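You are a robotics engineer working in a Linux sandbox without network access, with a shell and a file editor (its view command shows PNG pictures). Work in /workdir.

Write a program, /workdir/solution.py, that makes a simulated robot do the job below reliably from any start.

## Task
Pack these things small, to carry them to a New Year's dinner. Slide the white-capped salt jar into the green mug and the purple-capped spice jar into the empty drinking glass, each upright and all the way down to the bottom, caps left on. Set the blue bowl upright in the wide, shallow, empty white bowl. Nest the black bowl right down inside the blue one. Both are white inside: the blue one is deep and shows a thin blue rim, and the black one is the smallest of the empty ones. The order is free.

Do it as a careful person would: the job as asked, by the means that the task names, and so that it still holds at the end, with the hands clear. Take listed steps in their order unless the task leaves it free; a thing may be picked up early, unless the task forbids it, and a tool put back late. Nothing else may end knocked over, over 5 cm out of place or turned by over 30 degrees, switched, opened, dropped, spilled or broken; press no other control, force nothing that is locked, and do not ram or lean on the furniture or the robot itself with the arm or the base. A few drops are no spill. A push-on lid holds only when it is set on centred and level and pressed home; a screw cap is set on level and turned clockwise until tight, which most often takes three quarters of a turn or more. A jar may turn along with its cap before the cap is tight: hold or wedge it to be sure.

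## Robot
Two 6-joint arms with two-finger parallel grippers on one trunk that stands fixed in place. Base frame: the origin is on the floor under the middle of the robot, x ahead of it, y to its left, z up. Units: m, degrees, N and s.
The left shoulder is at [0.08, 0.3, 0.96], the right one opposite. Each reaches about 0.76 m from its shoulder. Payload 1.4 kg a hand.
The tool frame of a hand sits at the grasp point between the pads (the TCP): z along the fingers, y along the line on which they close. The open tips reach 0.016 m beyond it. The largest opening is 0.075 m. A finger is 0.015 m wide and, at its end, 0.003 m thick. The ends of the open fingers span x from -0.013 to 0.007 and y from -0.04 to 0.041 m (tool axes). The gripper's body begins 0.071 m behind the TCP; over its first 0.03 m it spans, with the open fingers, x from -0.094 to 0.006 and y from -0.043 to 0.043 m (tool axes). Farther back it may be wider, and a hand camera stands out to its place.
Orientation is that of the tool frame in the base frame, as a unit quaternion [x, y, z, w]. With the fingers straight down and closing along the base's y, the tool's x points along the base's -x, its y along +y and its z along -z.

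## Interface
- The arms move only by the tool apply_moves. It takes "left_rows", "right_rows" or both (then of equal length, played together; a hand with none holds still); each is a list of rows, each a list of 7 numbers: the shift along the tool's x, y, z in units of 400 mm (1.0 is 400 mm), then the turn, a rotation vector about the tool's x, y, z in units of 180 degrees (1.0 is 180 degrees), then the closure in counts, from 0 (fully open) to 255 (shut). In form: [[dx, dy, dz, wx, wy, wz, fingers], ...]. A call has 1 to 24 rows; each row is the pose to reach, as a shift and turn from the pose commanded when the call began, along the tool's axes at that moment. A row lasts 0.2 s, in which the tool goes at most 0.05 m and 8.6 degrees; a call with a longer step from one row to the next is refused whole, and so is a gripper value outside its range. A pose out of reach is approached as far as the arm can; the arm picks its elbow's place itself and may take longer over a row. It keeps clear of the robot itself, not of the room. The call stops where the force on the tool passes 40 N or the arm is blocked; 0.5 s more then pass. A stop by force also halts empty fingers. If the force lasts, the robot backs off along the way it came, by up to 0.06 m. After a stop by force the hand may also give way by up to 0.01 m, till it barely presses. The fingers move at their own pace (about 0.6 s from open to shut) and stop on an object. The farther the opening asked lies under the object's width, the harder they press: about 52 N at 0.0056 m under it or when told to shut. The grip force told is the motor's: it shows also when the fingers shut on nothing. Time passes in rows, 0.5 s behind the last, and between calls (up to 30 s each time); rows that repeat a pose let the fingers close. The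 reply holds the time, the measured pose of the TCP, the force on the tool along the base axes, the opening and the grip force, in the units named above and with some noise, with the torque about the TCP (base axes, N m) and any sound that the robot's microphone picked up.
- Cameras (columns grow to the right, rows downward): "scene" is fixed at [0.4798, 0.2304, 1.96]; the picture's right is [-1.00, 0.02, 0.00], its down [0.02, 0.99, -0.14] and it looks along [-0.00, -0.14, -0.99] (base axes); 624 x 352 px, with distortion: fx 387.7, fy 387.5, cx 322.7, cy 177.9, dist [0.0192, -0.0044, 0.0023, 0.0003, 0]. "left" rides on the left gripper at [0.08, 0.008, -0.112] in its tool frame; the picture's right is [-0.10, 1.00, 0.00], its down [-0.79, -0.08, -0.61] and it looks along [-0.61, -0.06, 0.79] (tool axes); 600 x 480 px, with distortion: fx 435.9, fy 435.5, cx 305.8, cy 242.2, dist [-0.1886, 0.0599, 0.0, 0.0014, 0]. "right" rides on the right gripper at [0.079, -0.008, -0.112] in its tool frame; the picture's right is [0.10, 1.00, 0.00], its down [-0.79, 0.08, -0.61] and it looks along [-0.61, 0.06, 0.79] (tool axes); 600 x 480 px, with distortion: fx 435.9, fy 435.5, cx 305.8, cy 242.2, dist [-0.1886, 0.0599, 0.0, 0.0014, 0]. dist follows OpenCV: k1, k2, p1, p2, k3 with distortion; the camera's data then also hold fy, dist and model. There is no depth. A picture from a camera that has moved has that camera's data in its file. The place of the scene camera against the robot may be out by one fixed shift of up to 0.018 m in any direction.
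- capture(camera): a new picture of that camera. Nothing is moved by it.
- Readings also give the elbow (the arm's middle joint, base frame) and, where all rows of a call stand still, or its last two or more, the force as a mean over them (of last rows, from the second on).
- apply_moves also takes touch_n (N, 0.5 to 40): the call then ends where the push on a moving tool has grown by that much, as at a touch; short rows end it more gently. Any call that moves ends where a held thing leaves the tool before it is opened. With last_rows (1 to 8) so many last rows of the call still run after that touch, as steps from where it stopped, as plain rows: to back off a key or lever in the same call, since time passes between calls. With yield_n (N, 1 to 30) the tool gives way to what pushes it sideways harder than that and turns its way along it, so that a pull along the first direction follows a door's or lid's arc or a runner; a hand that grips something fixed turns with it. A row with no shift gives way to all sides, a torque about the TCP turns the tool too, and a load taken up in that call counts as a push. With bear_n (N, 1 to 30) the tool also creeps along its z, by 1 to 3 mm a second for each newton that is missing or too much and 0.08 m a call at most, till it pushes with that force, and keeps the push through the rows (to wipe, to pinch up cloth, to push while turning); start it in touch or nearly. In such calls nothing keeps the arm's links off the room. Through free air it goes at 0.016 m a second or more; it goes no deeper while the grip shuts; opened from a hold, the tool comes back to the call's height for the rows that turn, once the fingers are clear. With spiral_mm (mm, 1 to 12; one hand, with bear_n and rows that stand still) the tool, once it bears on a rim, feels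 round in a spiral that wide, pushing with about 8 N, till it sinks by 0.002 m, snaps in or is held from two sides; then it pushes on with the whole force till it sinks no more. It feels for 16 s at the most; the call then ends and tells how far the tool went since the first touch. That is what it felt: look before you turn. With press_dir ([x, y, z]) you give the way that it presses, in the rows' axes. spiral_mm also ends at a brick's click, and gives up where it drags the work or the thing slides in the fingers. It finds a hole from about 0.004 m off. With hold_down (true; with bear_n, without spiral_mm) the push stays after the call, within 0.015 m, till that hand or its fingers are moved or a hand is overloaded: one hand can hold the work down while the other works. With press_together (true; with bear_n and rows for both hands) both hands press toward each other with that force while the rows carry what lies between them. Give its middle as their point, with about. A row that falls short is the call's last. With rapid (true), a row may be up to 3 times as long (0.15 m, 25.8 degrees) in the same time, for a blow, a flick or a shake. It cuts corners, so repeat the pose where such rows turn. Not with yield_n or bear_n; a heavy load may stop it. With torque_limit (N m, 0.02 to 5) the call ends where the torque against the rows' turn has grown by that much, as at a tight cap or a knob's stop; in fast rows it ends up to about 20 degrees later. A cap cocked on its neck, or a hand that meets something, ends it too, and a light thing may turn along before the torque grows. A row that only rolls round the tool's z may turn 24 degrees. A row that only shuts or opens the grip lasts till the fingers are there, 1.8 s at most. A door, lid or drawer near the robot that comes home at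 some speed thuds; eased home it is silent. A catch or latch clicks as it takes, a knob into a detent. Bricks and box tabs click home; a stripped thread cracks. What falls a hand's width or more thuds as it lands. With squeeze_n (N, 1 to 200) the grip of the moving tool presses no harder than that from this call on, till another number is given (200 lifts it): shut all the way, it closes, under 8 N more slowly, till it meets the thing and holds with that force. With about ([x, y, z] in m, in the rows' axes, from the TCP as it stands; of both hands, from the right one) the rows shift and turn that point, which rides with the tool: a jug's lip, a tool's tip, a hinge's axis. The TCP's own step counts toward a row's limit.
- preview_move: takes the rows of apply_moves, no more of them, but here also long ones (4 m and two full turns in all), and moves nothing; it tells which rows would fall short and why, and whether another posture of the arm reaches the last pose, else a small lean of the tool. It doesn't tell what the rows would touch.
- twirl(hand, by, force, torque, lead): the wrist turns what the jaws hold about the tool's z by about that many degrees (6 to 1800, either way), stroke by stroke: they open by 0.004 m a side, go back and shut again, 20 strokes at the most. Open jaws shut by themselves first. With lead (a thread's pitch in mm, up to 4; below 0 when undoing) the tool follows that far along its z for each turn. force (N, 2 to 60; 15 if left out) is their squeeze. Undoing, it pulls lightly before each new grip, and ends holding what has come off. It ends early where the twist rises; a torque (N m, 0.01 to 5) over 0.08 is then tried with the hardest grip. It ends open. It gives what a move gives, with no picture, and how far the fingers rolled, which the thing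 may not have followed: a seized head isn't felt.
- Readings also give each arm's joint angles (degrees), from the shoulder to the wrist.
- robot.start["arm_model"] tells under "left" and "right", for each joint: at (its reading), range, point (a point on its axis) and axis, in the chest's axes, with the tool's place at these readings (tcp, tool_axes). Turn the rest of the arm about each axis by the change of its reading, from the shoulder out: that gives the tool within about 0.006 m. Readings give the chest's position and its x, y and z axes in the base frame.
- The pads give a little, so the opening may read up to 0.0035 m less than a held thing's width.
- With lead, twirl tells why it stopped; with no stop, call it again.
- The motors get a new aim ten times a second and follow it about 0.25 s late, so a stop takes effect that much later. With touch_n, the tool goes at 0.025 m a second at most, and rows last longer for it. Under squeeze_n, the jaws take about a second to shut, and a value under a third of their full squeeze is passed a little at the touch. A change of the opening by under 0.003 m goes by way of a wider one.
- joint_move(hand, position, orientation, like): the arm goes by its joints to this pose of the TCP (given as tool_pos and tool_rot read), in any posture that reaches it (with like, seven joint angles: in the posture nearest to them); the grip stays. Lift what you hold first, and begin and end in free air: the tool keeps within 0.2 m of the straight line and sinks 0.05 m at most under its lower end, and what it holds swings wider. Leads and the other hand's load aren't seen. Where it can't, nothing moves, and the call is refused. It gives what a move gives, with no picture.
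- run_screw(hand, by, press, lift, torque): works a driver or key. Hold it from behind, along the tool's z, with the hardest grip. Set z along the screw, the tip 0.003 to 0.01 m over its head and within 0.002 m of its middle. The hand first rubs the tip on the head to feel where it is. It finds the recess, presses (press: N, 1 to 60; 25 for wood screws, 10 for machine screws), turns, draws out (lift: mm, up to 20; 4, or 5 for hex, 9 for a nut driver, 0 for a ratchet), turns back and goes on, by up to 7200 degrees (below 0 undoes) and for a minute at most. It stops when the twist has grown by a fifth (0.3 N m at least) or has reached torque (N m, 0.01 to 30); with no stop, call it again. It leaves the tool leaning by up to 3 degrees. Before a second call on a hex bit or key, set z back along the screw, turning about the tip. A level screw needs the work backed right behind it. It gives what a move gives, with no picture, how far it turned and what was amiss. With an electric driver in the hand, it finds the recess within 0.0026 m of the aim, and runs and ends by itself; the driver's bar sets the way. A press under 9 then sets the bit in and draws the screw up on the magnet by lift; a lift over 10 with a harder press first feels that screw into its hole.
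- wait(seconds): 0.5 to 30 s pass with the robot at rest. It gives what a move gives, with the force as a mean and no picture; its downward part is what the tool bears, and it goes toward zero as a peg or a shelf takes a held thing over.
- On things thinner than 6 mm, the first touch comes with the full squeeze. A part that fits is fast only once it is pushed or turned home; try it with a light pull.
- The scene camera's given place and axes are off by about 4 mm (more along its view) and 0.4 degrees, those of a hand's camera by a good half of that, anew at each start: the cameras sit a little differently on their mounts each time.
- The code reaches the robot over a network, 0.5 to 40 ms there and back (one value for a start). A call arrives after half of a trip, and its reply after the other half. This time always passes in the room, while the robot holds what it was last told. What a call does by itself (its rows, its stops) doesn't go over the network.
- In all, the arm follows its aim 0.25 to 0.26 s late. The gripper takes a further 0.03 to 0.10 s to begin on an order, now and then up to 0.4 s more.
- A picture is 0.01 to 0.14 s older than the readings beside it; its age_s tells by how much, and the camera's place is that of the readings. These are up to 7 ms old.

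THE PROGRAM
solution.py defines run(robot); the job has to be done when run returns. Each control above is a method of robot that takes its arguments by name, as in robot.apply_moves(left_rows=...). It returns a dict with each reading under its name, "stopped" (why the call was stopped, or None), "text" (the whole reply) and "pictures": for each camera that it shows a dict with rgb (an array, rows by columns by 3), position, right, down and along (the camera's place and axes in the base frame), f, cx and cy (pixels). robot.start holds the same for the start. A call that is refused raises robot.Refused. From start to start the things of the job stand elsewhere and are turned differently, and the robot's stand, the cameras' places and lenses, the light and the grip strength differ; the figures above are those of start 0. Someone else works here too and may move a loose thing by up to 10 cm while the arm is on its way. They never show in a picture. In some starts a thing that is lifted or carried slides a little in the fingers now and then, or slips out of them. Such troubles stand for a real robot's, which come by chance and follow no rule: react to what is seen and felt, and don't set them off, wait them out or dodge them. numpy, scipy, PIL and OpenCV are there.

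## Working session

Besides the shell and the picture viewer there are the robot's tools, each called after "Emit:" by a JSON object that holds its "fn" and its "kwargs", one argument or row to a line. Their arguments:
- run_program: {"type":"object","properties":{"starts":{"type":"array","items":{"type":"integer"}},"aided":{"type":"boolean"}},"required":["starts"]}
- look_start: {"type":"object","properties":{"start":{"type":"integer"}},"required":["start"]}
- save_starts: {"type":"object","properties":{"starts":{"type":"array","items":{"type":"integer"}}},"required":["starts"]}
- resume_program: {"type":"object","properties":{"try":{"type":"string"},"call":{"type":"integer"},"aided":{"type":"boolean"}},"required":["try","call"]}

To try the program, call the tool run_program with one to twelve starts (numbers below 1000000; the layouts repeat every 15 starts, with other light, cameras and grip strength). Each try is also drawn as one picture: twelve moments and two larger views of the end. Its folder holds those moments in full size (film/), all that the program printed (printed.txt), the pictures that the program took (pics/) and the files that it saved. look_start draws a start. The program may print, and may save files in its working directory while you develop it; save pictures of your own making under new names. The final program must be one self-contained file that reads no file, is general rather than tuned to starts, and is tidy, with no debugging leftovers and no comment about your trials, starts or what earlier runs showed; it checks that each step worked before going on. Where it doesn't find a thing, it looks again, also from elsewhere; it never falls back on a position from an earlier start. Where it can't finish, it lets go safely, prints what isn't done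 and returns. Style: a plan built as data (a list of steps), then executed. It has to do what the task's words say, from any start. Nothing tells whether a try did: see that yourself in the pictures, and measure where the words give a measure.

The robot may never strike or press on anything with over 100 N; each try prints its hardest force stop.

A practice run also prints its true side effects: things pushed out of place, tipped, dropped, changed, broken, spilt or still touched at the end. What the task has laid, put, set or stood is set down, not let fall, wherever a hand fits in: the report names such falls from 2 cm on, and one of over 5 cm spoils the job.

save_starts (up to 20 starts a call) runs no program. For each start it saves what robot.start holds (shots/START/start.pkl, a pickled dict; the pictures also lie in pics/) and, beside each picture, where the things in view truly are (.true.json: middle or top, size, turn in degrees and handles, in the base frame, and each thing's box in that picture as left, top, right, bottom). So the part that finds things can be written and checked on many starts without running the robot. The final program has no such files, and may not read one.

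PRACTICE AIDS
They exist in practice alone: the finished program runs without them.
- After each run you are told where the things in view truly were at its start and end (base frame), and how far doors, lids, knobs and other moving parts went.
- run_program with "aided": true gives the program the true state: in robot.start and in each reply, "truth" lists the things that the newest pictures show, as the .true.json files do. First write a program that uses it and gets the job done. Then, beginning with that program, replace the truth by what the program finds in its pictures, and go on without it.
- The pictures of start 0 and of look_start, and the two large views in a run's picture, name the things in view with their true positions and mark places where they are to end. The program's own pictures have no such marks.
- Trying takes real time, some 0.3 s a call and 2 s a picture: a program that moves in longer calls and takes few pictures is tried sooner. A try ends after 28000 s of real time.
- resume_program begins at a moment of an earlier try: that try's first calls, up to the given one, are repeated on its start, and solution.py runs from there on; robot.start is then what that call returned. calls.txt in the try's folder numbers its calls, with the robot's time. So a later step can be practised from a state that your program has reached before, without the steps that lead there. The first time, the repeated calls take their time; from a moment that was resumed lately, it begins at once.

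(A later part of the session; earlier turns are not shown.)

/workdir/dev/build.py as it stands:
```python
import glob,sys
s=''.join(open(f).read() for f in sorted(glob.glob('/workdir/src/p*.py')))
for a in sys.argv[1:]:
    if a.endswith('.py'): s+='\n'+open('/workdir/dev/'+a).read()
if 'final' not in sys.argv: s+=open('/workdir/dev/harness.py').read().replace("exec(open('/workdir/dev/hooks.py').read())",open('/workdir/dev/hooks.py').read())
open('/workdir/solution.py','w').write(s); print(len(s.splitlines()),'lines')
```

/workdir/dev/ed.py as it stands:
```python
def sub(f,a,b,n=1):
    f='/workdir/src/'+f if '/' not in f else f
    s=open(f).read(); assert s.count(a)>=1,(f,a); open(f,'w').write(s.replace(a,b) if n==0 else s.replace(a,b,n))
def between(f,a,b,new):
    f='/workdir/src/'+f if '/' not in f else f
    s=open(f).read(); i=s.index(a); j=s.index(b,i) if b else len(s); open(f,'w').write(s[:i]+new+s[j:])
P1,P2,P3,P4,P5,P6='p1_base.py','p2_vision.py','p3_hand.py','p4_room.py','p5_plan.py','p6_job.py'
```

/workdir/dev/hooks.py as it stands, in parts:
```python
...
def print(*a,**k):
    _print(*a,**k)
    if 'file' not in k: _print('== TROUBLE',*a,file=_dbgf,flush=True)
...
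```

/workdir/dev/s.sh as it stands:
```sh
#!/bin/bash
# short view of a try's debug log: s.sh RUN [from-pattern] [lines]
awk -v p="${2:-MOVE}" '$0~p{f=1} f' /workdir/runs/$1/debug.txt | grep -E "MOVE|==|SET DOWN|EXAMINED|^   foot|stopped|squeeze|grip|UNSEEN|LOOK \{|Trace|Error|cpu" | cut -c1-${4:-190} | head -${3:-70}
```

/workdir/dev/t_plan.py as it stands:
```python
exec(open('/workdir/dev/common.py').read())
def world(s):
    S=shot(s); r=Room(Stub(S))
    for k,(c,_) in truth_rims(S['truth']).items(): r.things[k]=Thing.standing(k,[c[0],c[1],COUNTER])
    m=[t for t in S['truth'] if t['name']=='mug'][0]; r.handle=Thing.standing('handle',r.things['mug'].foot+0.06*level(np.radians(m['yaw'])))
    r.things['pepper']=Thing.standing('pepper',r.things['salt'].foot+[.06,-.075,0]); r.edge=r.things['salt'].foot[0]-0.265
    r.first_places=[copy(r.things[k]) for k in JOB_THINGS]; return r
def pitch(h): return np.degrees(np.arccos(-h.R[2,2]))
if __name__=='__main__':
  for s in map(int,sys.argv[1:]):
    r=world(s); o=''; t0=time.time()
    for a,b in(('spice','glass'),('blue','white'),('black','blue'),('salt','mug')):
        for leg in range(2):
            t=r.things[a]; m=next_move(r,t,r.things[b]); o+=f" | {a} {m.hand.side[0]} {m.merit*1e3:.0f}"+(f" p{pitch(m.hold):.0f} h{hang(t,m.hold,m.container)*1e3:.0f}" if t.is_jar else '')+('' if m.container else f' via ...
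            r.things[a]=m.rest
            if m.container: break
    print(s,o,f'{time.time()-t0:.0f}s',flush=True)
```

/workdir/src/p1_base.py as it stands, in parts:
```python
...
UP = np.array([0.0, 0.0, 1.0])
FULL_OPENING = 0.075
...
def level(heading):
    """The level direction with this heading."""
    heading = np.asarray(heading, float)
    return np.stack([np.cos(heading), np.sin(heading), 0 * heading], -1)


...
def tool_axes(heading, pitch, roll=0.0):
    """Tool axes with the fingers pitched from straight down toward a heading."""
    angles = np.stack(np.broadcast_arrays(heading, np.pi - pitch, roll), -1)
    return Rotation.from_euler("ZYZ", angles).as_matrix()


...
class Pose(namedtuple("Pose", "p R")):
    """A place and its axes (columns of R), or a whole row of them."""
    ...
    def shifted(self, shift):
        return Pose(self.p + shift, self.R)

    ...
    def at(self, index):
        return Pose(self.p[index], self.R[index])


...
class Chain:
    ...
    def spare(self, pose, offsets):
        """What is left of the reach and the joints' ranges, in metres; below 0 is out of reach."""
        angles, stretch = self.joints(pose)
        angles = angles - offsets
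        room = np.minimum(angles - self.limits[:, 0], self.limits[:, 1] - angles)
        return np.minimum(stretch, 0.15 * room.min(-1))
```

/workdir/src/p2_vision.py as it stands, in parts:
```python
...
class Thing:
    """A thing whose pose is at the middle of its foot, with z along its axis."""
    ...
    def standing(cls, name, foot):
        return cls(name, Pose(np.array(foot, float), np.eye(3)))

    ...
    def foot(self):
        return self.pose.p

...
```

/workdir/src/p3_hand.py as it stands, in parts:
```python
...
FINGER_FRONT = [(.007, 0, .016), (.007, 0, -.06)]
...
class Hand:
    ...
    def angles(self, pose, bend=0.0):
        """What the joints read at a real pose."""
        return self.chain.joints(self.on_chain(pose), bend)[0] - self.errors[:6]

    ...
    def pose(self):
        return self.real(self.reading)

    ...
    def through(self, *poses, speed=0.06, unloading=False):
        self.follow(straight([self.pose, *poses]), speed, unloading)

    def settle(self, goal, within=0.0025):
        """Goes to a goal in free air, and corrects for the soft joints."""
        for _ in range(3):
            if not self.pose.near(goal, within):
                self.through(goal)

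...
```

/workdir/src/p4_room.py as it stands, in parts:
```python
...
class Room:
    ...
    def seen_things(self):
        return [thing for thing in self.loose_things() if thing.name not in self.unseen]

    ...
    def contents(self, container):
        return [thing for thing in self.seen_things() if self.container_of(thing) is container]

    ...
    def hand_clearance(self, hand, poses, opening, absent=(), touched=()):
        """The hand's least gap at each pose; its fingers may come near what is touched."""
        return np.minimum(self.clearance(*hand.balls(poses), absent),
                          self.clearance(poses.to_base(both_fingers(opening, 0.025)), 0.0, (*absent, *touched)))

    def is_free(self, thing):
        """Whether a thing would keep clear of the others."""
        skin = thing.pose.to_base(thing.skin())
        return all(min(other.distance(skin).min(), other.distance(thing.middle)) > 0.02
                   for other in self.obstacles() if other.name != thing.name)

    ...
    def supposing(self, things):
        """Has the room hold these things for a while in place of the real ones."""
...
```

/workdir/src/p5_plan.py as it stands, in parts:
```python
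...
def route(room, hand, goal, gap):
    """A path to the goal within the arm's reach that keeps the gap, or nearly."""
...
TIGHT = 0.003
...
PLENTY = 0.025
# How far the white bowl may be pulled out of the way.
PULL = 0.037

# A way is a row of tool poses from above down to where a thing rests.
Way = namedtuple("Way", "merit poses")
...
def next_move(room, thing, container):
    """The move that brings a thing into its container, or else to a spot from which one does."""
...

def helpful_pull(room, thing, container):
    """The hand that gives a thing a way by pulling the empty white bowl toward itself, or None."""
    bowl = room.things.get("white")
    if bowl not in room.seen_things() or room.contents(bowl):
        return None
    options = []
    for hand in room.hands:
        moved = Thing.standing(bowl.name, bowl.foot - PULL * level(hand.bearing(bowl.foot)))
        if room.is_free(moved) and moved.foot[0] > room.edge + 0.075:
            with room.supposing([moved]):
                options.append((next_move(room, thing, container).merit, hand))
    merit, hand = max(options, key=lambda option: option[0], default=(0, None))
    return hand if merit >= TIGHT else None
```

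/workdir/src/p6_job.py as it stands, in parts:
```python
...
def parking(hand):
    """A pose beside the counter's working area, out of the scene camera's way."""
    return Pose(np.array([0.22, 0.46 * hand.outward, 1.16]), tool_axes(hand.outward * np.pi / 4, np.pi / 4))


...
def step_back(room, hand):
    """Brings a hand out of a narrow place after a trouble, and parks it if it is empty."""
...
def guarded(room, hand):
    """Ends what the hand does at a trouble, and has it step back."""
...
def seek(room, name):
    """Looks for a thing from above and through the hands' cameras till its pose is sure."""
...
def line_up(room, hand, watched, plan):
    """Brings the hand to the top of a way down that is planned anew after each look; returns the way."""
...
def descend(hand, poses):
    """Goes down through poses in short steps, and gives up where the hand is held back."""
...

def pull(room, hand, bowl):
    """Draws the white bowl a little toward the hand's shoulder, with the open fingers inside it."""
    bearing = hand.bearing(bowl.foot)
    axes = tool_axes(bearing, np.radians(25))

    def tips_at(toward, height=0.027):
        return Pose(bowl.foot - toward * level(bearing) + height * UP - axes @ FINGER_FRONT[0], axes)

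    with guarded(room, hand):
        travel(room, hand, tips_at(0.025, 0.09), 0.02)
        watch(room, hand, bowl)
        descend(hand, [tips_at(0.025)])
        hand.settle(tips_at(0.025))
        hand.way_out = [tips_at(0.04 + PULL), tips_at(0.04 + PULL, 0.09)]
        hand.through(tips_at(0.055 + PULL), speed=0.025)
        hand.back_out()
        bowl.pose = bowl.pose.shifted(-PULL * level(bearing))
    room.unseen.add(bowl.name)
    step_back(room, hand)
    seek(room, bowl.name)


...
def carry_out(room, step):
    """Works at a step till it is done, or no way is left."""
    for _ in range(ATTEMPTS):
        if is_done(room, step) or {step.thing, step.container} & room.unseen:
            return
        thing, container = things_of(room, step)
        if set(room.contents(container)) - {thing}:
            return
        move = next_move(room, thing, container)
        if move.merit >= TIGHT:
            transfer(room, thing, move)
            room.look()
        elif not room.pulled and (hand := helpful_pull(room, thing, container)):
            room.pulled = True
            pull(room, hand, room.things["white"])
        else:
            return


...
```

```bash
cd /workdir && cat src/p2_vision.py | tail -n +331
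```

```text
        return self.found / max(self.total, 24) > max(0.5, other.found / max(other.shown, 1) + 0.2)

    @property
    def denies(self):
        return self.shown >= 16 and self.found < 0.22 * self.shown


def spread(*slack):
    """The covariance of parts that are each uncertain by so much."""
    return np.diag(np.square(slack))


STILL = spread(*[1e-5] * 6)
ON_COUNTER = spread(.02, .02, .0005, .002, .002, .001)


def fit(views, view_spread, things, thing_spreads, reaches):
    """Moves views and things till the things' edges lie on those of the pictures.

    The spreads are the covariances of their twists: one for all views, and one for each thing.
    reaches gives the search width in pixels for each round.
    """
    starts = [thing.pose for thing in things]
    stiffness = np.linalg.inv(block_diag(view_spread, *thing_spreads))
    state = np.concatenate([view.guess.twist_to(view.pose) for view in views] + [np.zeros(6)] * len(things))
    for reach in reaches:
        slopes, offsets = edge_equations(views, things, reach)
        step = np.zeros(len(state))
        for _ in range(5):
            weights = 1 / (1 + ((offsets - slopes @ step) / (0.3 * reach))**2)**2
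            step = np.linalg.solve(slopes.T @ (weights[:, None] * slopes) + stiffness,
                                   slopes.T @ (weights * offsets) - stiffness @ state)
        state += step
        twists = state.reshape(-1, 6)
        for view, twist in zip(views, twists):
            view.pose = view.guess.twisted(twist)
        for thing, start, twist in zip(things, starts, twists[len(views):]):
            thing.pose = start.twisted(twist)


def edge_equations(views, things, reach):
    """One linear equation in the twists of views and things for each edge sample that is found."""
    count = len(views) + len(things)
    all_slopes, all_offsets = [np.zeros((0, 6 * count))], [np.zeros(0)]
    for v, view in enumerate(views):
        for t, thing in enumerate(things, len(views)):
            for edge in thing.samples(view):
                pixels, normals = view.edge_pixels(edge)
                offsets, found = view.edge_offsets(edge.cue, pixels, normals, reach)
                found &= view.shows(pixels)
                points, pixels, normals = edge.points[found], pixels[found], normals[found]
                nudged = view.project(points[:, None] + 1e-5 * np.eye(3))
                pull = dot(nudged - pixels[:, None], normals[:, None]) / 1e-5
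                slopes = np.zeros((len(points), count, 6))
                slopes[:, v] = -np.hstack([pull, np.cross(points - view.pose.p, pull)])
                slopes[:, t] = np.hstack([pull, np.cross(points - thing.pose.p, pull)])
                all_slopes.append(slopes.reshape(len(points), 6 * count))
                all_offsets.append(offsets[found])
    return np.vstack(all_slopes), np.concatenate(all_offsets)


def aim_roughly(view, things):
    """Turns a view whose axes may be several degrees out onto the things that it shows."""
    steps = np.arange(-75, 76, 3)
    shifts = np.stack(np.meshgrid(steps, steps), -1).reshape(-1, 2)
    options = []
    for roll in np.radians(np.arange(-6, 6.1, 2)):
        view.pose = Pose(view.guess.p, view.guess.R @ turn([0, 0, roll]))
        match = np.zeros(len(shifts))
        for edge in (edge for thing in things for edge in thing.samples(view)):
            pixels, normals = view.edge_pixels(edge)
            match += view.match(edge.cue, pixels[::2] + shifts[:, None], normals[::2], 2.2)
        right, down = shifts[match.argmax()] / view.focal
        options.append((match.max(), view.pose.R @ turn([down, -right, 0])))
    view.pose = Pose(view.guess.p, max(options, key=lambda option: option[0])[1])


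def search(score, anchor, pose, slack, margin=0.03):
    """The best pose, with its score, among those that differ from pose by a twist of the anchor.

    The twist is in the anchor's axes and about as large as slack. score takes a row of poses and a
    length by which to blur the pictures, and gives up to 1 for each pose. A new pose has to beat
    the given one by margin.
    """
    chance = np.random.default_rng(0)
    relative = anchor.inverse().times(pose)
    middle, cloud = np.zeros(6), np.eye(6)
    for blur in (0.003, 0.003, 0.002, 0.0015, 0.001, 0.0007, 0.0005):
        tries = chance.multivariate_normal(middle, cloud, 1500)
        twists = tries * slack
        poses = anchor.times(Pose(twists[:, :3], turn(twists[:, 3:]))).times(relative)
        order = np.argsort(0.004 * dot(tries, tries) - score(poses, blur))
        middle, cloud = tries[order[:8]].mean(0), 1.5 * np.cov(tries[order[:30]].T)
    before, after = score(row_of([pose, poses.at(order[0])]), 0.001)
    return (poses.at(order[0]), after) if after > before + margin else (pose, before)


def edge_score(views, thing):
    """A score for poses of the thing: how well its edges match the views."""
    edges = [(view, edge.cue, (edge.points - thing.foot) @ thing.pose.R, *view.edge_pixels(edge))
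             for view in views for edge in thing.samples(view)]

    def score(poses, blur):
        total, count = np.zeros(len(poses.p)), 1
        for view, cue, points, pixels, normals in edges:
            shown = view.shows(pixels)
            count += shown.sum()
            total += view.match(cue, view.project(poses.to_base(points[shown])), normals[shown],
                                view.blur_for(thing, blur))
        return total / count

    return score


def refine(views, thing):
    """Fits a thing, whose pose is only roughly known, to views that stay as they are."""
    slack = np.array([.005, .005, .004, .03, .03, .12] if thing.is_jar else [.006, .006, .007, .12, .12, .12])
    for view in views:
        view.guess = view.pose
    fit(views[:1], STILL, [thing], [spread(*slack * [2, 2, .2, .5, .5, 1])], (4, 3, 2))
    thing.pose = search(edge_score(views, thing), Pose(thing.middle, np.eye(3)), thing.pose, slack)[0]
    fit(views, block_diag(*[STILL] * len(views)), [thing], [spread(*slack)], (5, 3, 2))


def evidence(views, thing):
    """How much a scene view and a hand's view speak for a thing's pose."""
    above, close = (view.support(thing) for view in views)
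    if close.denies or above.found + close.found < 40:
        return 0.0
    return sum(weight * (support.found - 0.45 * support.shown) for weight, support in ((2, above), (1, close)))


class Imprint:
    """The pattern on the near side of a jar's label, by which it is recognised in later views."""

    def __init__(self, view, jar):
        eye = (view.pose.p - jar.foot) @ jar.pose.R
        around = jar.radius * level(heading_of(eye) + np.arcsin(np.linspace(-0.8, 0.8, 25)))
        points = (around + np.arange(0.025, 0.052, 0.0015)[:, None, None] * UP).reshape(-1, 3)
        self.view, self.jar, self.cue = view, copy(jar), jar.shape.edges[-1].cue
        self.points = points[view.shows(view.project(jar.pose.to_base(points)))]

    def pattern(self, view, poses, blur):
        pixels = view.project(poses.to_base(self.points))
        return sample(view.channel(self.cue, self.view.blur_for(self.jar, blur)), pixels), view.shows(pixels)

    def likeness(self, view, poses, blur):
        """The correlation with the pattern that the view shows, for each pose of the jar."""
        patterns, shown = self.pattern(view, poses, blur)
        pair = [patterns, self.pattern(self.view, self.jar.pose, blur)[0]]
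        count = shown.sum(-1, keepdims=True) + 1
        pair = [unit((one - dot(one, shown)[..., None] / count) * shown) for one in pair]
        return dot(*pair)


# The part of the counter that is searched, as a grid.
CELL = 0.002
AREA = np.stack(np.meshgrid(np.arange(0.3, 0.92, CELL), np.arange(-0.7, 0.7, CELL), [COUNTER],
                            indexing="ij"), -1)[:, :, 0]


def ring_places(view, name):
    """The feet on the counter at which a thing's top ring is seen, and how clearly."""
    shape = SHAPES[name]
    ring = shape.mark
    pixels = view.project(AREA + ring.height * UP)
    image, shown = sample(view.channel(ring.cue, 0.8), pixels), view.shows(pixels)
    width = max(1.5 * (view.pose.p[2] - COUNTER) / view.focal[0] / CELL, 1.5)

    def moved(layer, shift):
        matrix = np.float32([[1, 0, -shift[1]], [0, 1, -shift[0]]])
        return cv2.warpAffine(layer, matrix, layer.shape[::-1], borderMode=cv2.BORDER_REPLICATE)

    score = np.zeros(image.shape, np.float32)
    directions = level(np.arange(32) * np.pi / 16)
    for outward in directions:
        inside, outside = moved(image, -width * outward), moved(image, width * outward)
        along = width * np.cross(UP, outward)
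        against = np.abs(moved(image, along) - moved(image, -along))
        if ring.cue.line:
            strength = np.maximum(image - np.maximum(inside, outside) - against / 4, 0) * shown
        else:
            strength = np.maximum(inside - outside - against, 0) * shown
        vote = strength / (strength + ring.cue.strong / 2) / len(directions)
        score += moved(vote, ring.radius / CELL * outward)
    peaks = (score == cv2.dilate(score, np.ones((11, 11)))) & (score > shape.score)
    return AREA[peaks], score[peaks]


def attitudes(thing):
    """The ways in which a fallen thing may rest, with its middle over the origin."""
    for tilt in np.radians([0, 70, 90] if thing.is_jar else [0, 15, 28, 40, 52, 62]):
        count = max(int(28 * np.sin(tilt)), 1)
        for R in turn(tilt * level(np.arange(count) * 2 * np.pi / count)):
            lowest = (thing.skin() @ R[2]).min()
            yield Pose((COUNTER - lowest) * UP - flat(R[:, 2]) * thing.height / 2, R)


def fallen_things(view, name, near):
    """The likeliest poses, as things, in which a view from above shows a fallen thing near a point."""
    steps = np.arange(-0.18, 0.181, 0.004)
    shifts = np.stack(np.meshgrid(steps, steps, [0.0]), -1).reshape(-1, 3)
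    bare = copy(view)
    bare.solids = []
    options = []
    for pose in attitudes(Thing.standing(name, near)):
        trial = Thing(name, pose.shifted(flat(near)))
        moves = (view.project(trial.top + shifts) - view.project(trial.top))[:, None]
        edges = list(trial.samples(bare))[:None if trial.is_jar else 1]
        match = 0
        for edge in edges:
            pixels, normals = view.edge_pixels(edge)
            match += view.match(edge.cue, pixels + moves, normals, 1.2)
        match = match / (sum(len(edge.points) for edge in edges) + 1) - 2 * dot(shifts, shifts)
        options.append((match.max(), Thing(name, trial.pose.shifted(shifts[match.argmax()]))))
    chosen = []
    for _, trial in sorted(options, key=lambda option: -option[0]):
        if all(np.linalg.norm(trial.top - other.top) + np.linalg.norm(trial.foot - other.foot) > 0.04
               for other in chosen):
            chosen.append(trial)
    return chosen[:5]


def disc(thing, inner, outer, height):
    """Points between two radii about the thing's axis."""
    radii = np.linspace(inner, outer, 7)[:, None, None]
    return thing.pose.to_base((radii * level(np.arange(24) * np.pi / 12)).reshape(-1, 3) + height * UP)


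def looks_right(view, thing):
    """Whether the thing's inside is as bright as it should be, unlike a filled one's, and a mug is green."""
    inside = -view.values(DARK, disc(thing, 0, 0.7 * thing.radius, 0.85 * thing.height))
    around = -view.values(DARK, disc(thing, 1.3 * thing.radius, 1.3 * thing.radius + 0.03, thing.height / 2))
    if np.isnan(inside).all() or np.isnan(around).all():
        return False
    if thing.name == "mug":
        green = [view.values(GREEN, disc(thing, thing.radius, 0.072, height)) for height in (0.03, 0.075)]
        if np.sum(np.nan_to_num(green) > GREEN.strong) < 8:
            return False
    low, high = thing.shape.shade
    return low < np.nanmedian(inside) / np.nanpercentile(around, 60) < high


def sightings(view, name, others, near=None):
    """The likeliest places, as things, at which a thing stands free on the counter; those near a point count more."""
    feet, scores = ring_places(view, name)
    if near is not None:
        scores -= 0.1 * np.maximum(np.linalg.norm(flat(feet - near), axis=-1) / SHAPES[name].mark.radius - 6, 0)
    options = []
    for index in np.argsort(-scores):
        thing = Thing.standing(name, feet[index])
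        outline = thing.pose.to_base(thing.skin())
        clear = all(other.distance(outline).min() > -0.012 and not other.holds(thing) for other in others)
        if clear and len(options) < 3 and looks_right(view, thing):
            fit([view], STILL, [thing], [ON_COUNTER], (4, 3, 2))
            options.append((scores[index] + view.support(thing).worth, thing))
    return [thing for _, thing in sorted(options, key=lambda option: -option[0])]


def handle_of(view, mug):
    """The mug's handle, as an upright cylinder where most green stands out from the mug."""
    headings = np.radians(np.arange(0, 360, 6))
    spots = [Thing.standing("handle", mug.foot + 0.06 * level(heading)) for heading in headings]
    arch = [(0.05, 0.082), (0.06, 0.08), (0.068, 0.072), (0.073, 0.055), (0.066, 0.035)]
    points = np.array([mug.foot + out * level(headings) + up * UP for out, up in arch])
    beside = ~mug.hides(points.reshape(-1, 3), view.pose.p).reshape(points.shape[:2])
    behind = points + 0.02 * unit(points - view.pose.p)
    beside &= ~mug.hides(behind.reshape(-1, 3), 2 * mug.top - view.pose.p).reshape(points.shape[:2])
    green = np.nan_to_num(view.values(GREEN, points))
    return spots[np.argmax(np.where(beside, green, 0.3 * green).sum(0))]


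def counter_edge(view, things):
    """How far ahead the counter begins: the nearest line across before which the colour changes."""
    feet = np.array([thing.foot for thing in things])
    ahead = np.arange(feet[:, 0].min() - 0.03, 0.2, -CELL)
    across = np.arange(feet[:, 1].min() - 0.1, feet[:, 1].max() + 0.05, 0.004)
    points = np.stack(np.meshgrid(ahead, across, [COUNTER], indexing="ij"), -1)[:, :, 0]
    colours = np.stack([view.values(cue, points) / cue.strong for cue in (DARK, BLUE)], -1)
    for thing in things:
        colours[thing.hides(points.reshape(-1, 3), view.pose.p).reshape(points.shape[:2])] = np.nan
    change = np.nan_to_num(np.linalg.norm(colours[4:] - colours[:-4], axis=-1))
    strength = np.percentile(change, 60, axis=1)
    first = np.argmax(strength > min(0.5 * strength.max(), 0.6))
    return ahead[2 + first + np.argmax(strength[first:first + 4])]
```

```bash
cd /workdir && cat > dev/t_pull.py <<'EOF'
exec(open('/workdir/dev/t_plan.py').read().split("if __name__")[0])
r=world(14); bowl=r.things['white']
for k,t in r.things.items(): print(k,t.foot)
print('edge',r.edge)
hand=helpful_pull(r,r.things['spice'],r.things['glass']); print(hand.side)
hand.reading=parking(hand)
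for p in (0,10,15,20,25,30,35,45):
  bearing=hand.bearing(bowl.foot); axes=tool_axes(bearing,np.radians(p))
  def tips_at(toward,height=0.027): return Pose(bowl.foot-toward*level(bearing)+height*UP-axes@FINGER_FRONT[0],axes)
  o=''
  for a in((.025,.09),(.025,.027),(.092,.027),(.077,.09)):
    P=tips_at(*a); o+=f" | sp {hand.spare(P)*1e3:.0f} gap {r.hand_clearance(hand,P,FULL_OPENING,touched=['white'])*1e3:.0f}"
  try: route(r,hand,tips_at(.025,.09),.02); o+=' route ok'
  except Trouble as e: o+=' '+str(e)
  print(p,o, np.degrees(hand.angles(tips_at(.025,.09))))
EOF
python3 dev/t_pull.py; grep -n -A12 "== pull" runs/016_start14/debug.txt | cut -c1-200; grep -n "MOVE" runs/016_start14/debug.txt | cut -c1-200
```

```text
blue [ 0.54 -0.24  0.91]
white [0.58 0.01 0.91]
black [0.54 0.36 0.91]
glass [0.69 0.19 0.91]
salt [ 0.71 -0.24  0.91]
spice [0.76 0.04 0.91]
mug [ 0.8  -0.09  0.91]
pepper [ 0.77 -0.32  0.91]
edge 0.44999999999999996
right
0  | sp -165 gap 50 | sp -140 gap 27 | sp -78 gap 27 | sp -119 gap 50 the right arm finds no clear way [ 30.8   63.86   0.   116.14  -0.     0.  ]
10  | sp -127 gap 50 | sp -100 gap 27 | sp -39 gap 27 | sp -82 gap 50 the right arm finds no clear way [ 30.8   61.68   0.   108.32  -0.     0.  ]
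15  | sp -107 gap 50 | sp -78 gap 27 | sp -18 gap 27 | sp -62 gap 50 the right arm finds no clear way [ 30.8   60.73   0.   104.27  -0.     0.  ]
20  | sp -86 gap 50 | sp -57 gap 27 | sp 3 gap 27 | sp -41 gap 50 the right arm finds no clear way [ 30.8   59.88   0.   100.12  -0.     0.  ]
25  | sp -64 gap 50 | sp -35 gap 27 | sp 25 gap 27 | sp -20 gap 50 the right arm finds no clear way [30.8  59.15  0.   95.85 -0.    0.  ]
30  | sp -42 gap 50 | sp -12 gap 27 | sp 47 gap 27 | sp 1 gap 50 the right arm finds no clear way [30.8  58.56  0.   91.44 -0.    0.  ]
35  | sp -20 gap 50 | sp 11 gap 27 | sp 70 gap 27 | sp 24 gap 50 the right arm finds no clear way [30.8  58.13  0.   86.87 -0.    0.  ]
45  | sp 26 gap 50 | sp 56 gap 27 | sp 115 gap 27 | sp 69 gap 50 route ok [30.8  40.13 36.27 58.6  -0.    0.  ]
59:== pull 
60-== TROUBLE the right arm finds no clear way
61-  #51 r n2 t90 d[0. 0. 0.] p[ 219.  -456.7 1159.8] F[0.5, 0.8, 0.6] w74.9 g0.1   
62-  #52 r n2 t91 d[0. 0. 0.] p[ 219.  -456.7 1159.8] F[1.3, 0.7, -0.5] w74.9 g0.1   
63-  #53 r n2 t92 d[0. 0. 0.] p[ 219.  -456.7 1159.8] F[0.7, 1.0, 0.4] w74.9 g0.1   
64-  #54 r n2 t93 d[0. 0. 0.] p[ 219.  -456.7 1159.8] F[0.6, 0.3, -0.1] w74.9 g0.0   
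65-== seek white
66-  #56 l n15 t96 d[ 126.77 -434.93  -11.9 ] p[ 450.4   77.6 1078.7] F[-0.2, 0.1, 0.1] w74.9 g0.0   
67-  #57 l n2 t97 d[0. 0. 0.] p[ 450.9   77.4 1078.8] F[-1.2, 1.3, -2.0] w74.9 g0.1   
68-LOOK  UNSEEN {'white'} hand [-0.5  0.5  0.1] spice[ 3.6  6.8 -0.1] glass[ 3.3  7.4 -0.4]
69-       whi71/90 blu65/78 bla58/72 sal29/29 spi27/27 mug32/45 gla42/48 pep27/27 || whi106/139 blu105/117 sal16/19 spi14/27 mug98/146 gla43/51
70-EXAMINED white[3.3 5.1 1.3]
71-   foot white  (array([583.3,  15. , 914.8]), 'tilt', 0.1, 'in', None, ['90/90', '128/139'])
56:MOVE spice ('left', 'merit', -1, 'pitch', 75, 'glass', array([0.69, 0.2 , 0.93]), array([0., 0., 1.]))
57:MOVE spice ('left', 'merit', 0, 'pitch', 81, 'glass', array([0.69, 0.2 , 0.93]), array([0., 0., 1.]))
58:MOVE spice ('left', 'merit', 6, 'pitch', 75, 'glass', array([0.69, 0.2 , 0.93]), array([0., 0., 1.]))
75:MOVE spice ('left', 'merit', 0, 'pitch', 81, 'glass', array([0.69, 0.2 , 0.93]), array([0., 0., 1.]))
76:MOVE blue ('right', 'merit', 25, 'pitch', 31, 'white', array([0.58, 0.02, 0.92]), array([0., 0., 1.]))
151:MOVE black ('left', 'merit', 23, 'pitch', 9, 'blue', array([0.58, 0.02, 0.94]), array([0., 0., 1.]))
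196:MOVE black ('left', 'merit', 23, 'pitch', 9, 'blue', array([0.58, 0.02, 0.94]), array([0., 0., 1.]))
285:MOVE salt ('right', 'merit', 4, 'pitch', 66, None, array([ 0.5 , -0.28,  0.91]), array([0., 0., 1.]))
360:MOVE salt ('right', 'merit', 5, 'pitch', 84, 'mug', array([ 0.8 , -0.09,  0.92]), array([0., 0., 1.]))
439:MOVE spice ('left', 'merit', -1, 'pitch', 78, 'glass', array([0.69, 0.2 , 0.93]), array([0., 0., 1.]))
440:MOVE spice ('left', 'merit', -1, 'pitch', 78, 'glass', array([0.69, 0.2 , 0.93]), array([0., 0., 1.]))
```

```bash
cd /workdir && python3 - <<'EOF'
exec(open('dev/ed.py').read())
between(P5,'def helpful_pull(',None,'''def pulling_way(room, hand, bowl):
    """The way by which open fingers come down into the white bowl, draw it toward the shoulder and leave it."""
    bearing = hand.bearing(bowl.foot)
    axes = tool_axes(bearing, np.pi / 4)
    tips = np.array([toward * level(bearing + np.pi) + height * UP for toward, height in PULLING_TIPS])
    poses = Pose(bowl.foot + tips - axes @ FINGER_FRONT[0], np.array([axes] * len(tips)))
    gaps = room.hand_clearance(hand, poses, FULL_OPENING, touched=[bowl.name])
    return Way(min(hand.spare(poses).min(), gaps.min()), poses)


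def helpful_pull(room, thing, container):
    """The hand that gives a thing a way by pulling the empty white bowl toward itself, or None."""
    bowl = room.things.get("white")
    if room.pulled or bowl not in room.seen_things() or room.contents(bowl):
        return None
    options = []
    for hand in room.hands:
        moved = Thing.standing(bowl.name, bowl.foot - PULL * level(hand.bearing(bowl.foot)))
        if room.is_free(moved) and moved.foot[0] > room.edge + 0.075:
            merit = pulling_way(room, hand, bowl).merit
            with room.supposing([moved]):
                options.append((min(merit, next_move(room, thing, container).merit), hand))
    merit, hand = max(options, key=lambda option: option[0], default=(0, None))
    return hand if merit >= TIGHT else None
''')
sub(P5,'''# How far the white bowl may be pulled out of the way.
PULL = 0.037
''','''# How far the white bowl may be pulled out of the way, and how far from its middle and how high the fingertips go.
PULL = 0.037
PULLING_TIPS = [(0.025, 0.08), (0.025, 0.027), (0.057 + PULL, 0.027), (0.035 + PULL, 0.03), (0.035 + PULL, 0.08)]
''')
between(P6,'def pull(room','# -----','''def pull(room, hand, bowl):
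    """Draws the white bowl a little toward the hand's shoulder, with the open fingers inside it."""
    with guarded(room, hand):
        way = line_up(room, hand, bowl, lambda staying=False: pulling_way(room, hand, bowl))
        descend(hand, [way.at(1)])
        hand.settle(way.at(1))
        room.pulled = True
        hand.way_out = [way.at(3), way.at(4)]
        hand.through(way.at(2), speed=0.025)
        bowl.pose = bowl.pose.shifted(-PULL * level(hand.bearing(bowl.foot)))
    room.unseen.add(bowl.name)
    step_back(room, hand)
    seek(room, bowl.name)


''')
sub(P6,'''        elif not room.pulled and (hand := helpful_pull(room, thing, container)):
            room.pulled = True
''','''        elif hand := helpful_pull(room, thing, container):
''')
EOF
python3 - <<'EOF'
exec(open('/workdir/dev/t_plan.py').read().split("if __name__")[0])
r=world(14); bowl=r.things['white']
hand=helpful_pull(r,r.things['spice'],r.things['glass']); print(hand.side, pulling_way(r,hand,bowl).merit)
EOF
python3 dev/build.py
```

```text
right 0.027000000000000024
2057 lines
```

Emit:
{"fn": "run_program", "kwargs": {
  "starts": [14,29],
  "aided": true
}}

```text
start 14: the program ran to its end; ended at 480 s after 331 calls; force stops 0; side effects: none; picture: runs/017_start14/film.png
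truly, at the start (base frame, m): coarse salt jar middle [0.715, -0.24, 0.954], turned -90.0 degrees; mug middle [0.779, -0.088, 0.961], turned 159.0 degrees; garlic powder jar middle [0.758, 0.042, 0.957], turned 146.0 degrees; tumbler middle [0.685, 0.19, 0.96], turned -153.0 degrees; noodle bowl middle [0.541, -0.241, 0.956], turned 76.0 degrees; pasta bowl middle [0.58, 0.01, 0.936], turned -90.0 degrees; cereal bowl middle [0.536, 0.362, 0.948], turned -73.0 degrees; top drawer middle [0.678, -0.299, 0.784], slid to 0.0 (shut 0.0, open 0.475); pan cupboard door middle [0.479, 0.191, 0.513], turned to 0.0 degrees (shut 0.0, open 108.0); coarse salt cap middle [0.715, -0.24, 0.989], turned -90.0 degrees; second drawer middle [0.678, -0.299, 0.639], slid to 0.0 (shut 0.0, open 0.475)
truly, at the end (base frame, m): coarse salt jar middle [0.803, -0.09, 0.961], turned -73.0 degrees; mug middle [0.781, -0.087, 0.961], turned 160.0 degrees; garlic powder jar middle [0.691, 0.189, 0.969], turned 171.0 degrees; tumbler middle [0.685, 0.19, 0.96], turned -154.0 degrees; noodle bowl middle [0.569, 0.005, 0.963], turned 99.0 degrees; pasta bowl middle [0.568, 0.003, 0.936], turned -90.0 degrees; cereal bowl middle [0.569, 0.003, 0.973], turned -115.0 degrees; oven mode dial middle [0.417, -0.68, 0.812], turned to 0.0 degrees (shut 0.0, open 270.0)
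truly, parts that move: top drawer slides from 0 (shut) to 475 (open) mm: 0 at the start, 0 to 0 on the way, 0 at the end; pan cupboard door turns from 0 (shut) to 108 (open) degrees: 0 at the start, 0 to 0 on the way, 0 at the end; second drawer slides from 0 (shut) to 475 (open) mm: 0 at the start, 0 to 0 on the way, 0 at the end; pepper mill crank turns from 0 (shut) to 360 (open) degrees: 0 at the start, 0 to 0 on the way, 0 at the end; rear left burner knob turns from 0 (shut) to 150 (open) degrees: 0 at the start, 0 to 0 on the way, 0 at the end; kitchen scale tare button slides from 0 (shut) to 2 (open) mm: -0 at the start, -0 to -0 on the way, -0 at the end; oven mode dial turns from 0 (shut) to 270 (open) degrees: 0 at the start, 0 to 0 on the way, 0 at the end; front left burner knob turns from 0 (shut) to 150 (open) degrees: 0 at the start, 0 to 0 on the way, 0 at the end
the right hand is held back on its way down

start 29: the program ran to its end; ended at 460 s after 321 calls; force stops 0; side effects: none; picture: runs/017_start29/film.png
truly, at the start (base frame, m): coarse salt jar middle [0.715, -0.24, 0.954], turned -90.0 degrees; mug middle [0.779, -0.088, 0.961], turned 159.0 degrees; garlic powder jar middle [0.758, 0.042, 0.957], turned 146.0 degrees; tumbler middle [0.685, 0.19, 0.96], turned -153.0 degrees; noodle bowl middle [0.541, -0.241, 0.956], turned 76.0 degrees; pasta bowl middle [0.58, 0.01, 0.936], turned -90.0 degrees; cereal bowl middle [0.536, 0.362, 0.948], turned -73.0 degrees; top drawer middle [0.678, -0.299, 0.784], slid to 0.0 (shut 0.0, open 0.475); oven mode dial middle [0.417, -0.68, 0.812], turned to 0.0 degrees (shut 0.0, open 270.0); pan cupboard door middle [0.479, 0.191, 0.513], turned to 0.0 degrees (shut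 0.0, open 108.0); coarse salt cap middle [0.715, -0.24, 0.989], turned -90.0 degrees; second drawer middle [0.678, -0.299, 0.639], slid to 0.0 (shut 0.0, open 0.475)
truly, at the end (base frame, m): coarse salt jar middle [0.802, -0.092, 0.961], turned -76.0 degrees; mug middle [0.779, -0.088, 0.961], turned 159.0 degrees; garlic powder jar middle [0.684, 0.195, 0.969], turned 171.0 degrees; tumbler middle [0.685, 0.191, 0.96], turned -155.0 degrees; noodle bowl middle [0.565, 0.002, 0.963], turned 98.0 degrees; pasta bowl middle [0.57, 0.002, 0.936], turned -93.0 degrees; cereal bowl middle [0.565, 0.001, 0.973], turned -116.0 degrees
truly, parts that move: top drawer slides from 0 (shut) to 475 (open) mm: 0 at the start, 0 to 0 on the way, 0 at the end; oven mode dial turns from 0 (shut) to 270 (open) degrees: 0 at the start, 0 to 0 on the way, 0 at the end; pan cupboard door turns from 0 (shut) to 108 (open) degrees: 0 at the start, 0 to 0 on the way, 0 at the end; second drawer slides from 0 (shut) to 475 (open) mm: 0 at the start, 0 to 0 on the way, 0 at the end; pepper mill crank turns from 0 (shut) to 360 (open) degrees: 0 at the start, 0 to 0 on the way, 0 at the end; rear left burner knob turns from 0 (shut) to 150 (open) degrees: 0 at the start, 0 to 0 on the way, 0 at the end; kitchen scale tare button slides from 0 (shut) to 2 (open) mm: -0 at the start, -0 to -0 on the way, -0 at the end; front left burner knob turns from 0 (shut) to 150 (open) degrees: 0 at the start, 0 to 0 on the way, 0 at the end
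```

```bash
cd /workdir && for r in 017_start14 017_start29; do awk '/== pull/{f=1} f' runs/$r/debug.txt | grep -v "^       [a-z]*[0-9]*/" | cut -c1-170 | head -42; echo ......; dev/s.sh $r MOVE 60 150 | grep -E "MOVE|TROUBLE|SET DOWN"; done
```

```text
== pull 
  #51 r n17 t94 d[ 84.52 496.88  74.77] p[ 560.5 -103.7 1052.2] F[-7.2, -3.8, -4.3] w74.9 g0.0   
LOOK   hand [ 1.  -1.1 -0.4] spice[ 4.3  6.8 -0.5] glass[ 3.   7.6 -0.4]
  #54 r n5 t96 d[ 5.05 98.87 47.26] p[ 554.9   -3.8 1012.1] F[-8.4, -6.7, -4.6] w74.9 g0.0   
    settled [-0.6 -0.4 -0. ] [-0.2  0.2  0. ] sag [ 0.1  0.6 -0.9 -0.4 -0.1  0.2]
LOOK   hand [ 0.2 -0.7 -0.6] spice[ 3.7  7.1 -0.6] glass[ 3.5  7.2 -0.2]
  #57 r n4 t98 d[8.02 0.59 7.23] p[557.5  -1.  996.6] F[2.0, 0.9, 2.2] w74.9 g0.1   
       miss [-2.8 -2.6 -2. ] [-0.3  0.3  0.1] sag [ 0.1 -0.1  0.4 -0.7 -0.1  0.2]
  #58 r n5 t99 d[16.97 -1.95 10.63] p[555.   -4.6 972.2] F[5.0, 3.4, 1.8] w74.9 g0.1   
       miss [-0.3  1.1  4.9] [-0.1 -0.1  0.3] sag [ 0.1 -0.1 -0.1 -0.2 -0.1  0. ]
  #59 r n5 t101 d[13.92  4.71 13.71] p[553.8  -1.9 958.8] F[-2.5, -0.9, 0.1] w74.9 g0.0   
       miss [ 0.7 -1.5  0.8] [ 0.   0.1 -0.4] sag [ 0.1 -0.1 -0.1 -0.2 -0.1  0. ]
    settled [ 0.7 -1.5  0.8] [ 0.   0.1 -0.4] sag [ 0.1 -0.1 -0.1 -0.2 -0.1  0. ]
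  #60 r n17 t104 d[ 46.02  -5.23 -52.02] p[506.2 -32.4 970.6] F[5.8, 2.4, 1.5] w74.9 g0.1   
       miss [-10.7  -7.1 -11.6] [-1.7  3.2 -0.1] sag [-0.  -0.1  0.5  2.1 -0.1  0.2]
  #61 r n2 t106 d[0. 0. 0.] p[506.5 -33.3 970.6] F[5.3, 3.3, 1.4] w74.9 g0.1   
  #62 r n10 t108 d[-40.01  -0.31 -22.28] p[ 505.8  -33.5 1008.1] F[-3.7, -3.1, -2.6] w74.9 g0.1   
       miss [8.2 5.2 3.8] [ 0.9 -1.8  0.2] sag [-0.  -0.1 -0.3  0.9 -0.1  0.2]
  #63 r n3 t109 d[-9.47  1.26  4.22] p[ 512.5  -28.8 1012.3] F[-4.6, -2.6, -1.6] w74.9 g0.2   
       miss [ 1.5  0.5 -0.3] [ 0.2 -0.3  0. ] sag [-0.  -0.1 -0.3  0.3 -0.1  0.1]
    settled [ 1.5  0.5 -0.3] [ 0.2 -0.3  0. ] sag [-0.  -0.1 -0.3  0.3 -0.1  0.1]
  #64 r n19 t114 d[ 243.24 -221.41 -439.85] p[ 213.2 -463.3 1159.7] F[0.3, -1.0, 2.5] w74.9 g0.1   
  #65 r n2 t114 d[0. 0. 0.] p[ 213.1 -463.4 1159.7] F[1.1, 0.3, 2.3] w74.9 g0.0   
== seek white
  #67 r n15 t118 d[130.35 422.95 -39.01] p[ 420.7  -81.  1074.3] F[-2.2, -3.8, -2.7] w74.9 g0.1   
  #68 r n2 t119 d[0. 0. 0.] p[ 420.7  -80.9 1074.4] F[-2.9, -2.7, -1.8] w74.9 g0.0   
LOOK  UNSEEN {'white'} hand [-1.   0.8 -0.1] spice[ 3.9  7.2 -0.4] glass[ 3.2  7.4 -0.5]
EXAMINED white[5.7 6.  1.1]
   foot white  (array([573.6,   9. , 914.6]), 'tilt', 0.2, 'in', None, ['85/91', '142/148'])
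  #71 r n2 t124 d[0. 0. 0.] p[ 420.7  -80.7 1074.6] F[-1.6, -2.7, -2.6] w74.9 g0.0   
  #72 r n15 t128 d[ 240.87 -223.08 -300.97] p[ 212.3 -465.7 1162.1] F[1.8, 0.1, 2.2] w74.9 g0.1   
  #73 r n2 t129 d[0. 0. 0.] p[ 212.3 -465.7 1162. ] F[0.9, 1.2, 2.2] w74.9 g0.2   
MOVE spice ('left', 'merit', 4, 'pitch', 75, 'glass', array([0.69, 0.2 , 0.93]), array([0., 0., 1.]))
== pick 
  #74 l n20 t134 d[ -66.43 -589.29  137.92] p[ 732.3  140.5 1114.7] F[-5.6, 1.9, -0.1] w74.9 g0.0   
LOOK   hand [0. 0. 0.] spice[ 3.6  7.2 -0.4] glass[ 3.2  7.4 -0.5]
  #77 l n8 t136 d[ 67.99 -79.41  49.32] p[ 732.9   49.5 1045.2] F[7.2, -2.0, 3.2] w74.9 g0.1   
  #78 l n3 t138 d[ 3.84  6.78 -0.07] p[ 736.7   53.4 1032.5] F[-15.5, 4.2, -1.8] w74.9 g0.1   
       miss [-0.3  0.3 10.8] [-0.3 -1.  -0. ] sag [-0.1  0.5  0.5 -0.2 -0.5  0.1]
  #79 l n4 t139 d[-17.38   0.04  -1.28] p[ 737.6   53.8 1040.1] F[2.8, -1.1, 0.6] w74.9 g0.1   
       miss [-1.2 -0.1  3.2] [ 0.1 -0.1  0.1] sag [-0.1 -0.1  0.5 -0.2 -0.5  0.1]
    settled [-1.2 -0.1  3.2] [ 0.1 -0.1  0.1] sag [-0.1 -0.1  0.5 -0.2 -0.5  0.1]
......
MOVE spice ('left', 'merit', 0, 'pitch', 81, 'glass', array([0.69, 0.2 , 0.93]), array([0., 0., 1.]))
MOVE spice ('left', 'merit', 0, 'pitch', 81, 'glass', array([0.69, 0.2 , 0.93]), array([0., 0., 1.]))
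MOVE spice ('left', 'merit', 6, 'pitch', 75, 'glass', array([0.69, 0.2 , 0.93]), array([0., 0., 1.]))
MOVE spice ('left', 'merit', 4, 'pitch', 75, 'glass', array([0.69, 0.2 , 0.93]), array([0., 0., 1.]))
    SET DOWN [-1.9  1.9  1.4] [ 0.   0.8 -0.1] sag [-0.1  0.5  0.1  0.5 -0.2  0.1] foot [691.9 195.7 928.1] tilt 0.8 true (array([0.69, 0.19, 0.98]), 
MOVE blue ('right', 'merit', 25, 'pitch', 31, 'white', array([0.57, 0.01, 0.92]), array([0., 0., 1.]))
    SET DOWN [-0.1  0.   3.2] [-0.6  0.5 -0.2] sag [ 0.1 -0.2  0.4 -0.5 -0.2  0.3] foot [572.2  10.  921.7] tilt 0.8 true (array([0.57, 0.  , 0.96]), 
MOVE black ('left', 'merit', 23, 'pitch', 9, 'blue', array([0.57, 0.01, 0.94]), array([0., 0., 1.]))
    SET DOWN [-2.8  2.6  0.8] [ 1.6 -0.5  0.4] sag [-0.1 -0.5  1.1 -1.5 -0.2  0.7] foot [573.9   7.1 937.1] tilt 1.6 true (array([0.57, 0.  , 0.97]), 
MOVE salt ('right', 'merit', 4, 'pitch', 66, None, array([ 0.5 , -0.28,  0.91]), array([0., 0., 1.]))
    SET DOWN [-0.2  0.8 -1.9] [ 0.   1.  -0.1] sag [-0.1 -0.3  0.4 -0.6 -0.6  0.1] foot [ 506.  -280.9  916. ] tilt 1.0 true (array([ 0.5 , -0.29,  0.
== pull 
  #51 r n17 t93 d[ 82.71 503.32  71.78] p[ 563.1  -97.  1052.3] F[0.4, -0.6, 0.7] w75.0 g0.0   
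LOOK   hand [ 0.5 -0.9 -0.6] spice[ 0.5 -1.5 -0.7] glass[ 1.3 -0.3  0.2]
  #54 r n5 t95 d[ 5.01 94.75 43.48] p[ 552.5   -0.1 1014. ] F[-8.1, -5.4, -3.0] w75.0 g0.0   
  #55 r n3 t96 d[ 3.96 -5.99  1.32] p[ 555.3   -3.1 1013.4] F[-2.5, -1.6, 0.1] w75.0 g0.0   
       miss [-0.6 -0.8 -1.8] [-0.3  0.4  0.1] sag [ 0.2  0.6 -0.7  0.4 -0.2 -0.1]
    settled [-0.6 -0.8 -1.8] [-0.3  0.4  0.1] sag [ 0.2  0.6 -0.7  0.4 -0.2 -0.1]
LOOK   hand [-0.8  1.  -1.1] spice[ 0.2 -1.9 -0.7] glass[0.6 0.7 0.4]
  #58 r n4 t98 d[ 8.04 -0.18  7.7 ] p[556.1  -2.1 994.5] F[6.5, 4.5, 2.5] w75.0 g0.1   
       miss [-0.4 -1.7  1.1] [ 0.3 -0.2 -0.2] sag [-0.  -0.1  0.4 -0.3 -0.2 -0.1]
  #59 r n5 t99 d[13.04  0.07 10.82] p[555.3  -3.3 972.2] F[7.6, 5.5, 2.4] w75.0 g0.1   
       miss [ 0.8 -1.1  5.5] [ 0.2 -0.5 -0.1] sag [-0.1 -0.6  0.4 -0.3 -0.2 -0.1]
  #60 r n4 t101 d[ 9.7  -2.5   9.16] p[557.4  -6.1 959.9] F[4.0, 4.0, 0.9] w75.0 g0.1   
       miss [-0.9  1.  -0. ] [ 0.2 -0.   0. ] sag [-0.1 -0.8  0.8 -0.6 -0.2 -0.1]
    settled [-0.9  1.  -0. ] [ 0.2 -0.   0. ] sag [-0.1 -0.8  0.8 -0.6 -0.2 -0.1]
  #61 r n17 t104 d[ 49.49   3.81 -49.39] p[507.  -33.  971.1] F[6.4, 3.8, 1.7] w75.0 g0.1   
       miss [ -9.5  -7.8 -11.7] [-2.   3.4 -0.2] sag [-0.1 -0.8  0.8  2.4 -0.2 -0.1]
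  #62 r n2 t105 d[0. 0. 0.] p[507. -33. 971.] F[6.0, 2.8, 2.9] w75.0 g0.0   
  #63 r n10 t108 d[-41.69  -5.48 -24.42] p[ 506.5  -36.9 1006.5] F[-1.5, -0.9, -1.5] w75.0 g0.1   
       miss [9.5 7.  5.8] [ 1.1 -2.  -0. ] sag [-0.1 -0.6 -0.6  1.3 -0.2  0. ]
  #64 r n4 t109 d[-12.54   2.36   3.56] p[ 513.3  -30.9 1018.9] F[-2.0, -1.4, -1.3] w75.0 g0.1   
       miss [ 2.5  1.  -6.5] [-0.  -0.   0.3] sag [-0.1 -0.1 -0.6  0.1 -0.2  0. ]
  #65 r n3 t110 d[ 2.86 -1.95  6.58] p[ 516.9  -30.8 1018.5] F[-0.7, 0.0, 1.3] w75.0 g0.1   
       miss [-1.1  0.9 -6.1] [-0.3  0.5  0.1] sag [-0.1  0.2  0.  -0.3 -0.2  0. ]
  #66 r n3 t112 d[4.66 2.45 3.77] p[ 516.7  -28.8 1011.4] F[3.2, 1.0, 3.0] w75.0 g0.1   
       miss [-0.9 -1.   1. ] [0.1 0.2 0. ] sag [-0.1  0.2  0.  -0.3 -0.2  0. ]
    settled [-0.9 -1.   1. ] [0.1 0.2 0. ] sag [-0.1  0.2  0.  -0.3 -0.2  0. ]
  #67 r n18 t116 d[ 235.58 -225.98 -439.38] p[ 218.7 -460.6 1158.3] F[2.6, 1.1, 3.5] w75.0 g0.1   
  #68 r n2 t117 d[0. 0. 0.] p[ 218.7 -460.6 1158.3] F[1.9, 0.4, 2.8] w75.0 g0.1   
== seek white
  #70 r n15 t120 d[135.57 415.61 -49.73] p[ 419.8  -84.3 1078.5] F[-5.3, -4.0, -5.1] w75.0 g0.1   
  #71 r n2 t121 d[0. 0. 0.] p[ 419.7  -84.1 1078.6] F[-2.0, -1.5, -2.8] w75.0 g0.0   
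LOOK  UNSEEN {'white'} hand [-0.2 -0.1  0.8] spice[ 0.2 -1.5 -0.8] glass[0.2 1.2 0.6]
EXAMINED white[-1.   0.5 -0.3]
   foot white  (array([568.9,   2.5, 913.2]), 'tilt', 0.3, 'in', None, ['82/82', '150/150'])
  #74 r n2 t125 d[0. 0. 0.] p[ 419.8  -84.  1078.7] F[-2.1, -1.5, -2.7] w75.0 g0.2   
  #75 r n15 t129 d[ 236.35 -219.93 -295.45] p[ 219.  -459.6 1158.7] F[1.8, 0.6, 2.6] w75.0 g0.0   
  #76 r n2 t130 d[0. 0. 0.] p[ 219.  -459.7 1158.7] F[1.7, 0.7, 2.0] w75.0 g0.1   
MOVE spice ('left', 'merit', 4, 'pitch', 75, 'glass', array([0.69, 0.19, 0.93]), array([0., 0., 1.]))
== pick 
  #77 l n21 t135 d[ -56.85 -596.57  129.06] p[ 728.5  131.8 1115.8] F[-2.0, 0.4, 0.4] w75.0 g0.0   
LOOK   hand [0. 0. 0.] spice[-0.2 -1.2 -0.8] glass[0.2 1.2 0.6]
......
MOVE spice ('left', 'merit', -1, 'pitch', 78, 'glass', array([0.69, 0.19, 0.93]), array([0., 0., 1.]))
MOVE spice ('left', 'merit', 1, 'pitch', 81, 'glass', array([0.69, 0.19, 0.93]), array([0., 0., 1.]))
MOVE spice ('left', 'merit', 6, 'pitch', 75, 'glass', array([0.69, 0.19, 0.93]), array([0., 0., 1.]))
MOVE spice ('left', 'merit', 4, 'pitch', 75, 'glass', array([0.69, 0.19, 0.93]), array([0., 0., 1.]))
    SET DOWN [-1.9  0.7  3.4] [-0.2  0.5 -0. ] sag [-0.2  1.2 -1.1  0.8 -0.1  0.1] foot [685.1 190.9 928.1] tilt 0.5 true (array([0.68, 0.2 , 0.97]), 
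MOVE blue ('right', 'merit', 25, 'pitch', 31, 'white', array([0.57, 0.  , 0.92]), array([0., 0., 1.]))
    SET DOWN [3.3 0.4 7.3] [ 0.5 -0.5 -0.2] sag [ 0.2 -0.2  0.1 -0.4  0.1 -0.2] foot [565.9  -1.3 914.1] tilt 0.7 true (array([0.56, 0.  , 0.96]), 0)
MOVE black ('left', 'merit', 23, 'pitch', 9, 'blue', array([0.56, 0.  , 0.94]), array([0., 0., 1.]))
    SET DOWN [-0.6  2.6  0.1] [0.6 0.1 0.2] sag [ 0.   0.7 -0.7  0.3 -0.6  0.5] foot [564.8  -3.1 938.2] tilt 0.6 true (array([0.56, 0.  , 0.97]), 0)
MOVE salt ('right', 'merit', 5, 'pitch', 66, None, array([ 0.5 , -0.29,  0.91]), array([0., 0., 1.]))
    SET DOWN [-0.  -1.8 -1.6] [-0.   0.8 -0.2] sag [-0.2 -0.3 -0.4  0.2  0.3 -0.4] foot [ 502.1 -285.9  915.7] tilt 0.8 true (array([ 0.5 , -0.29,  0.
```

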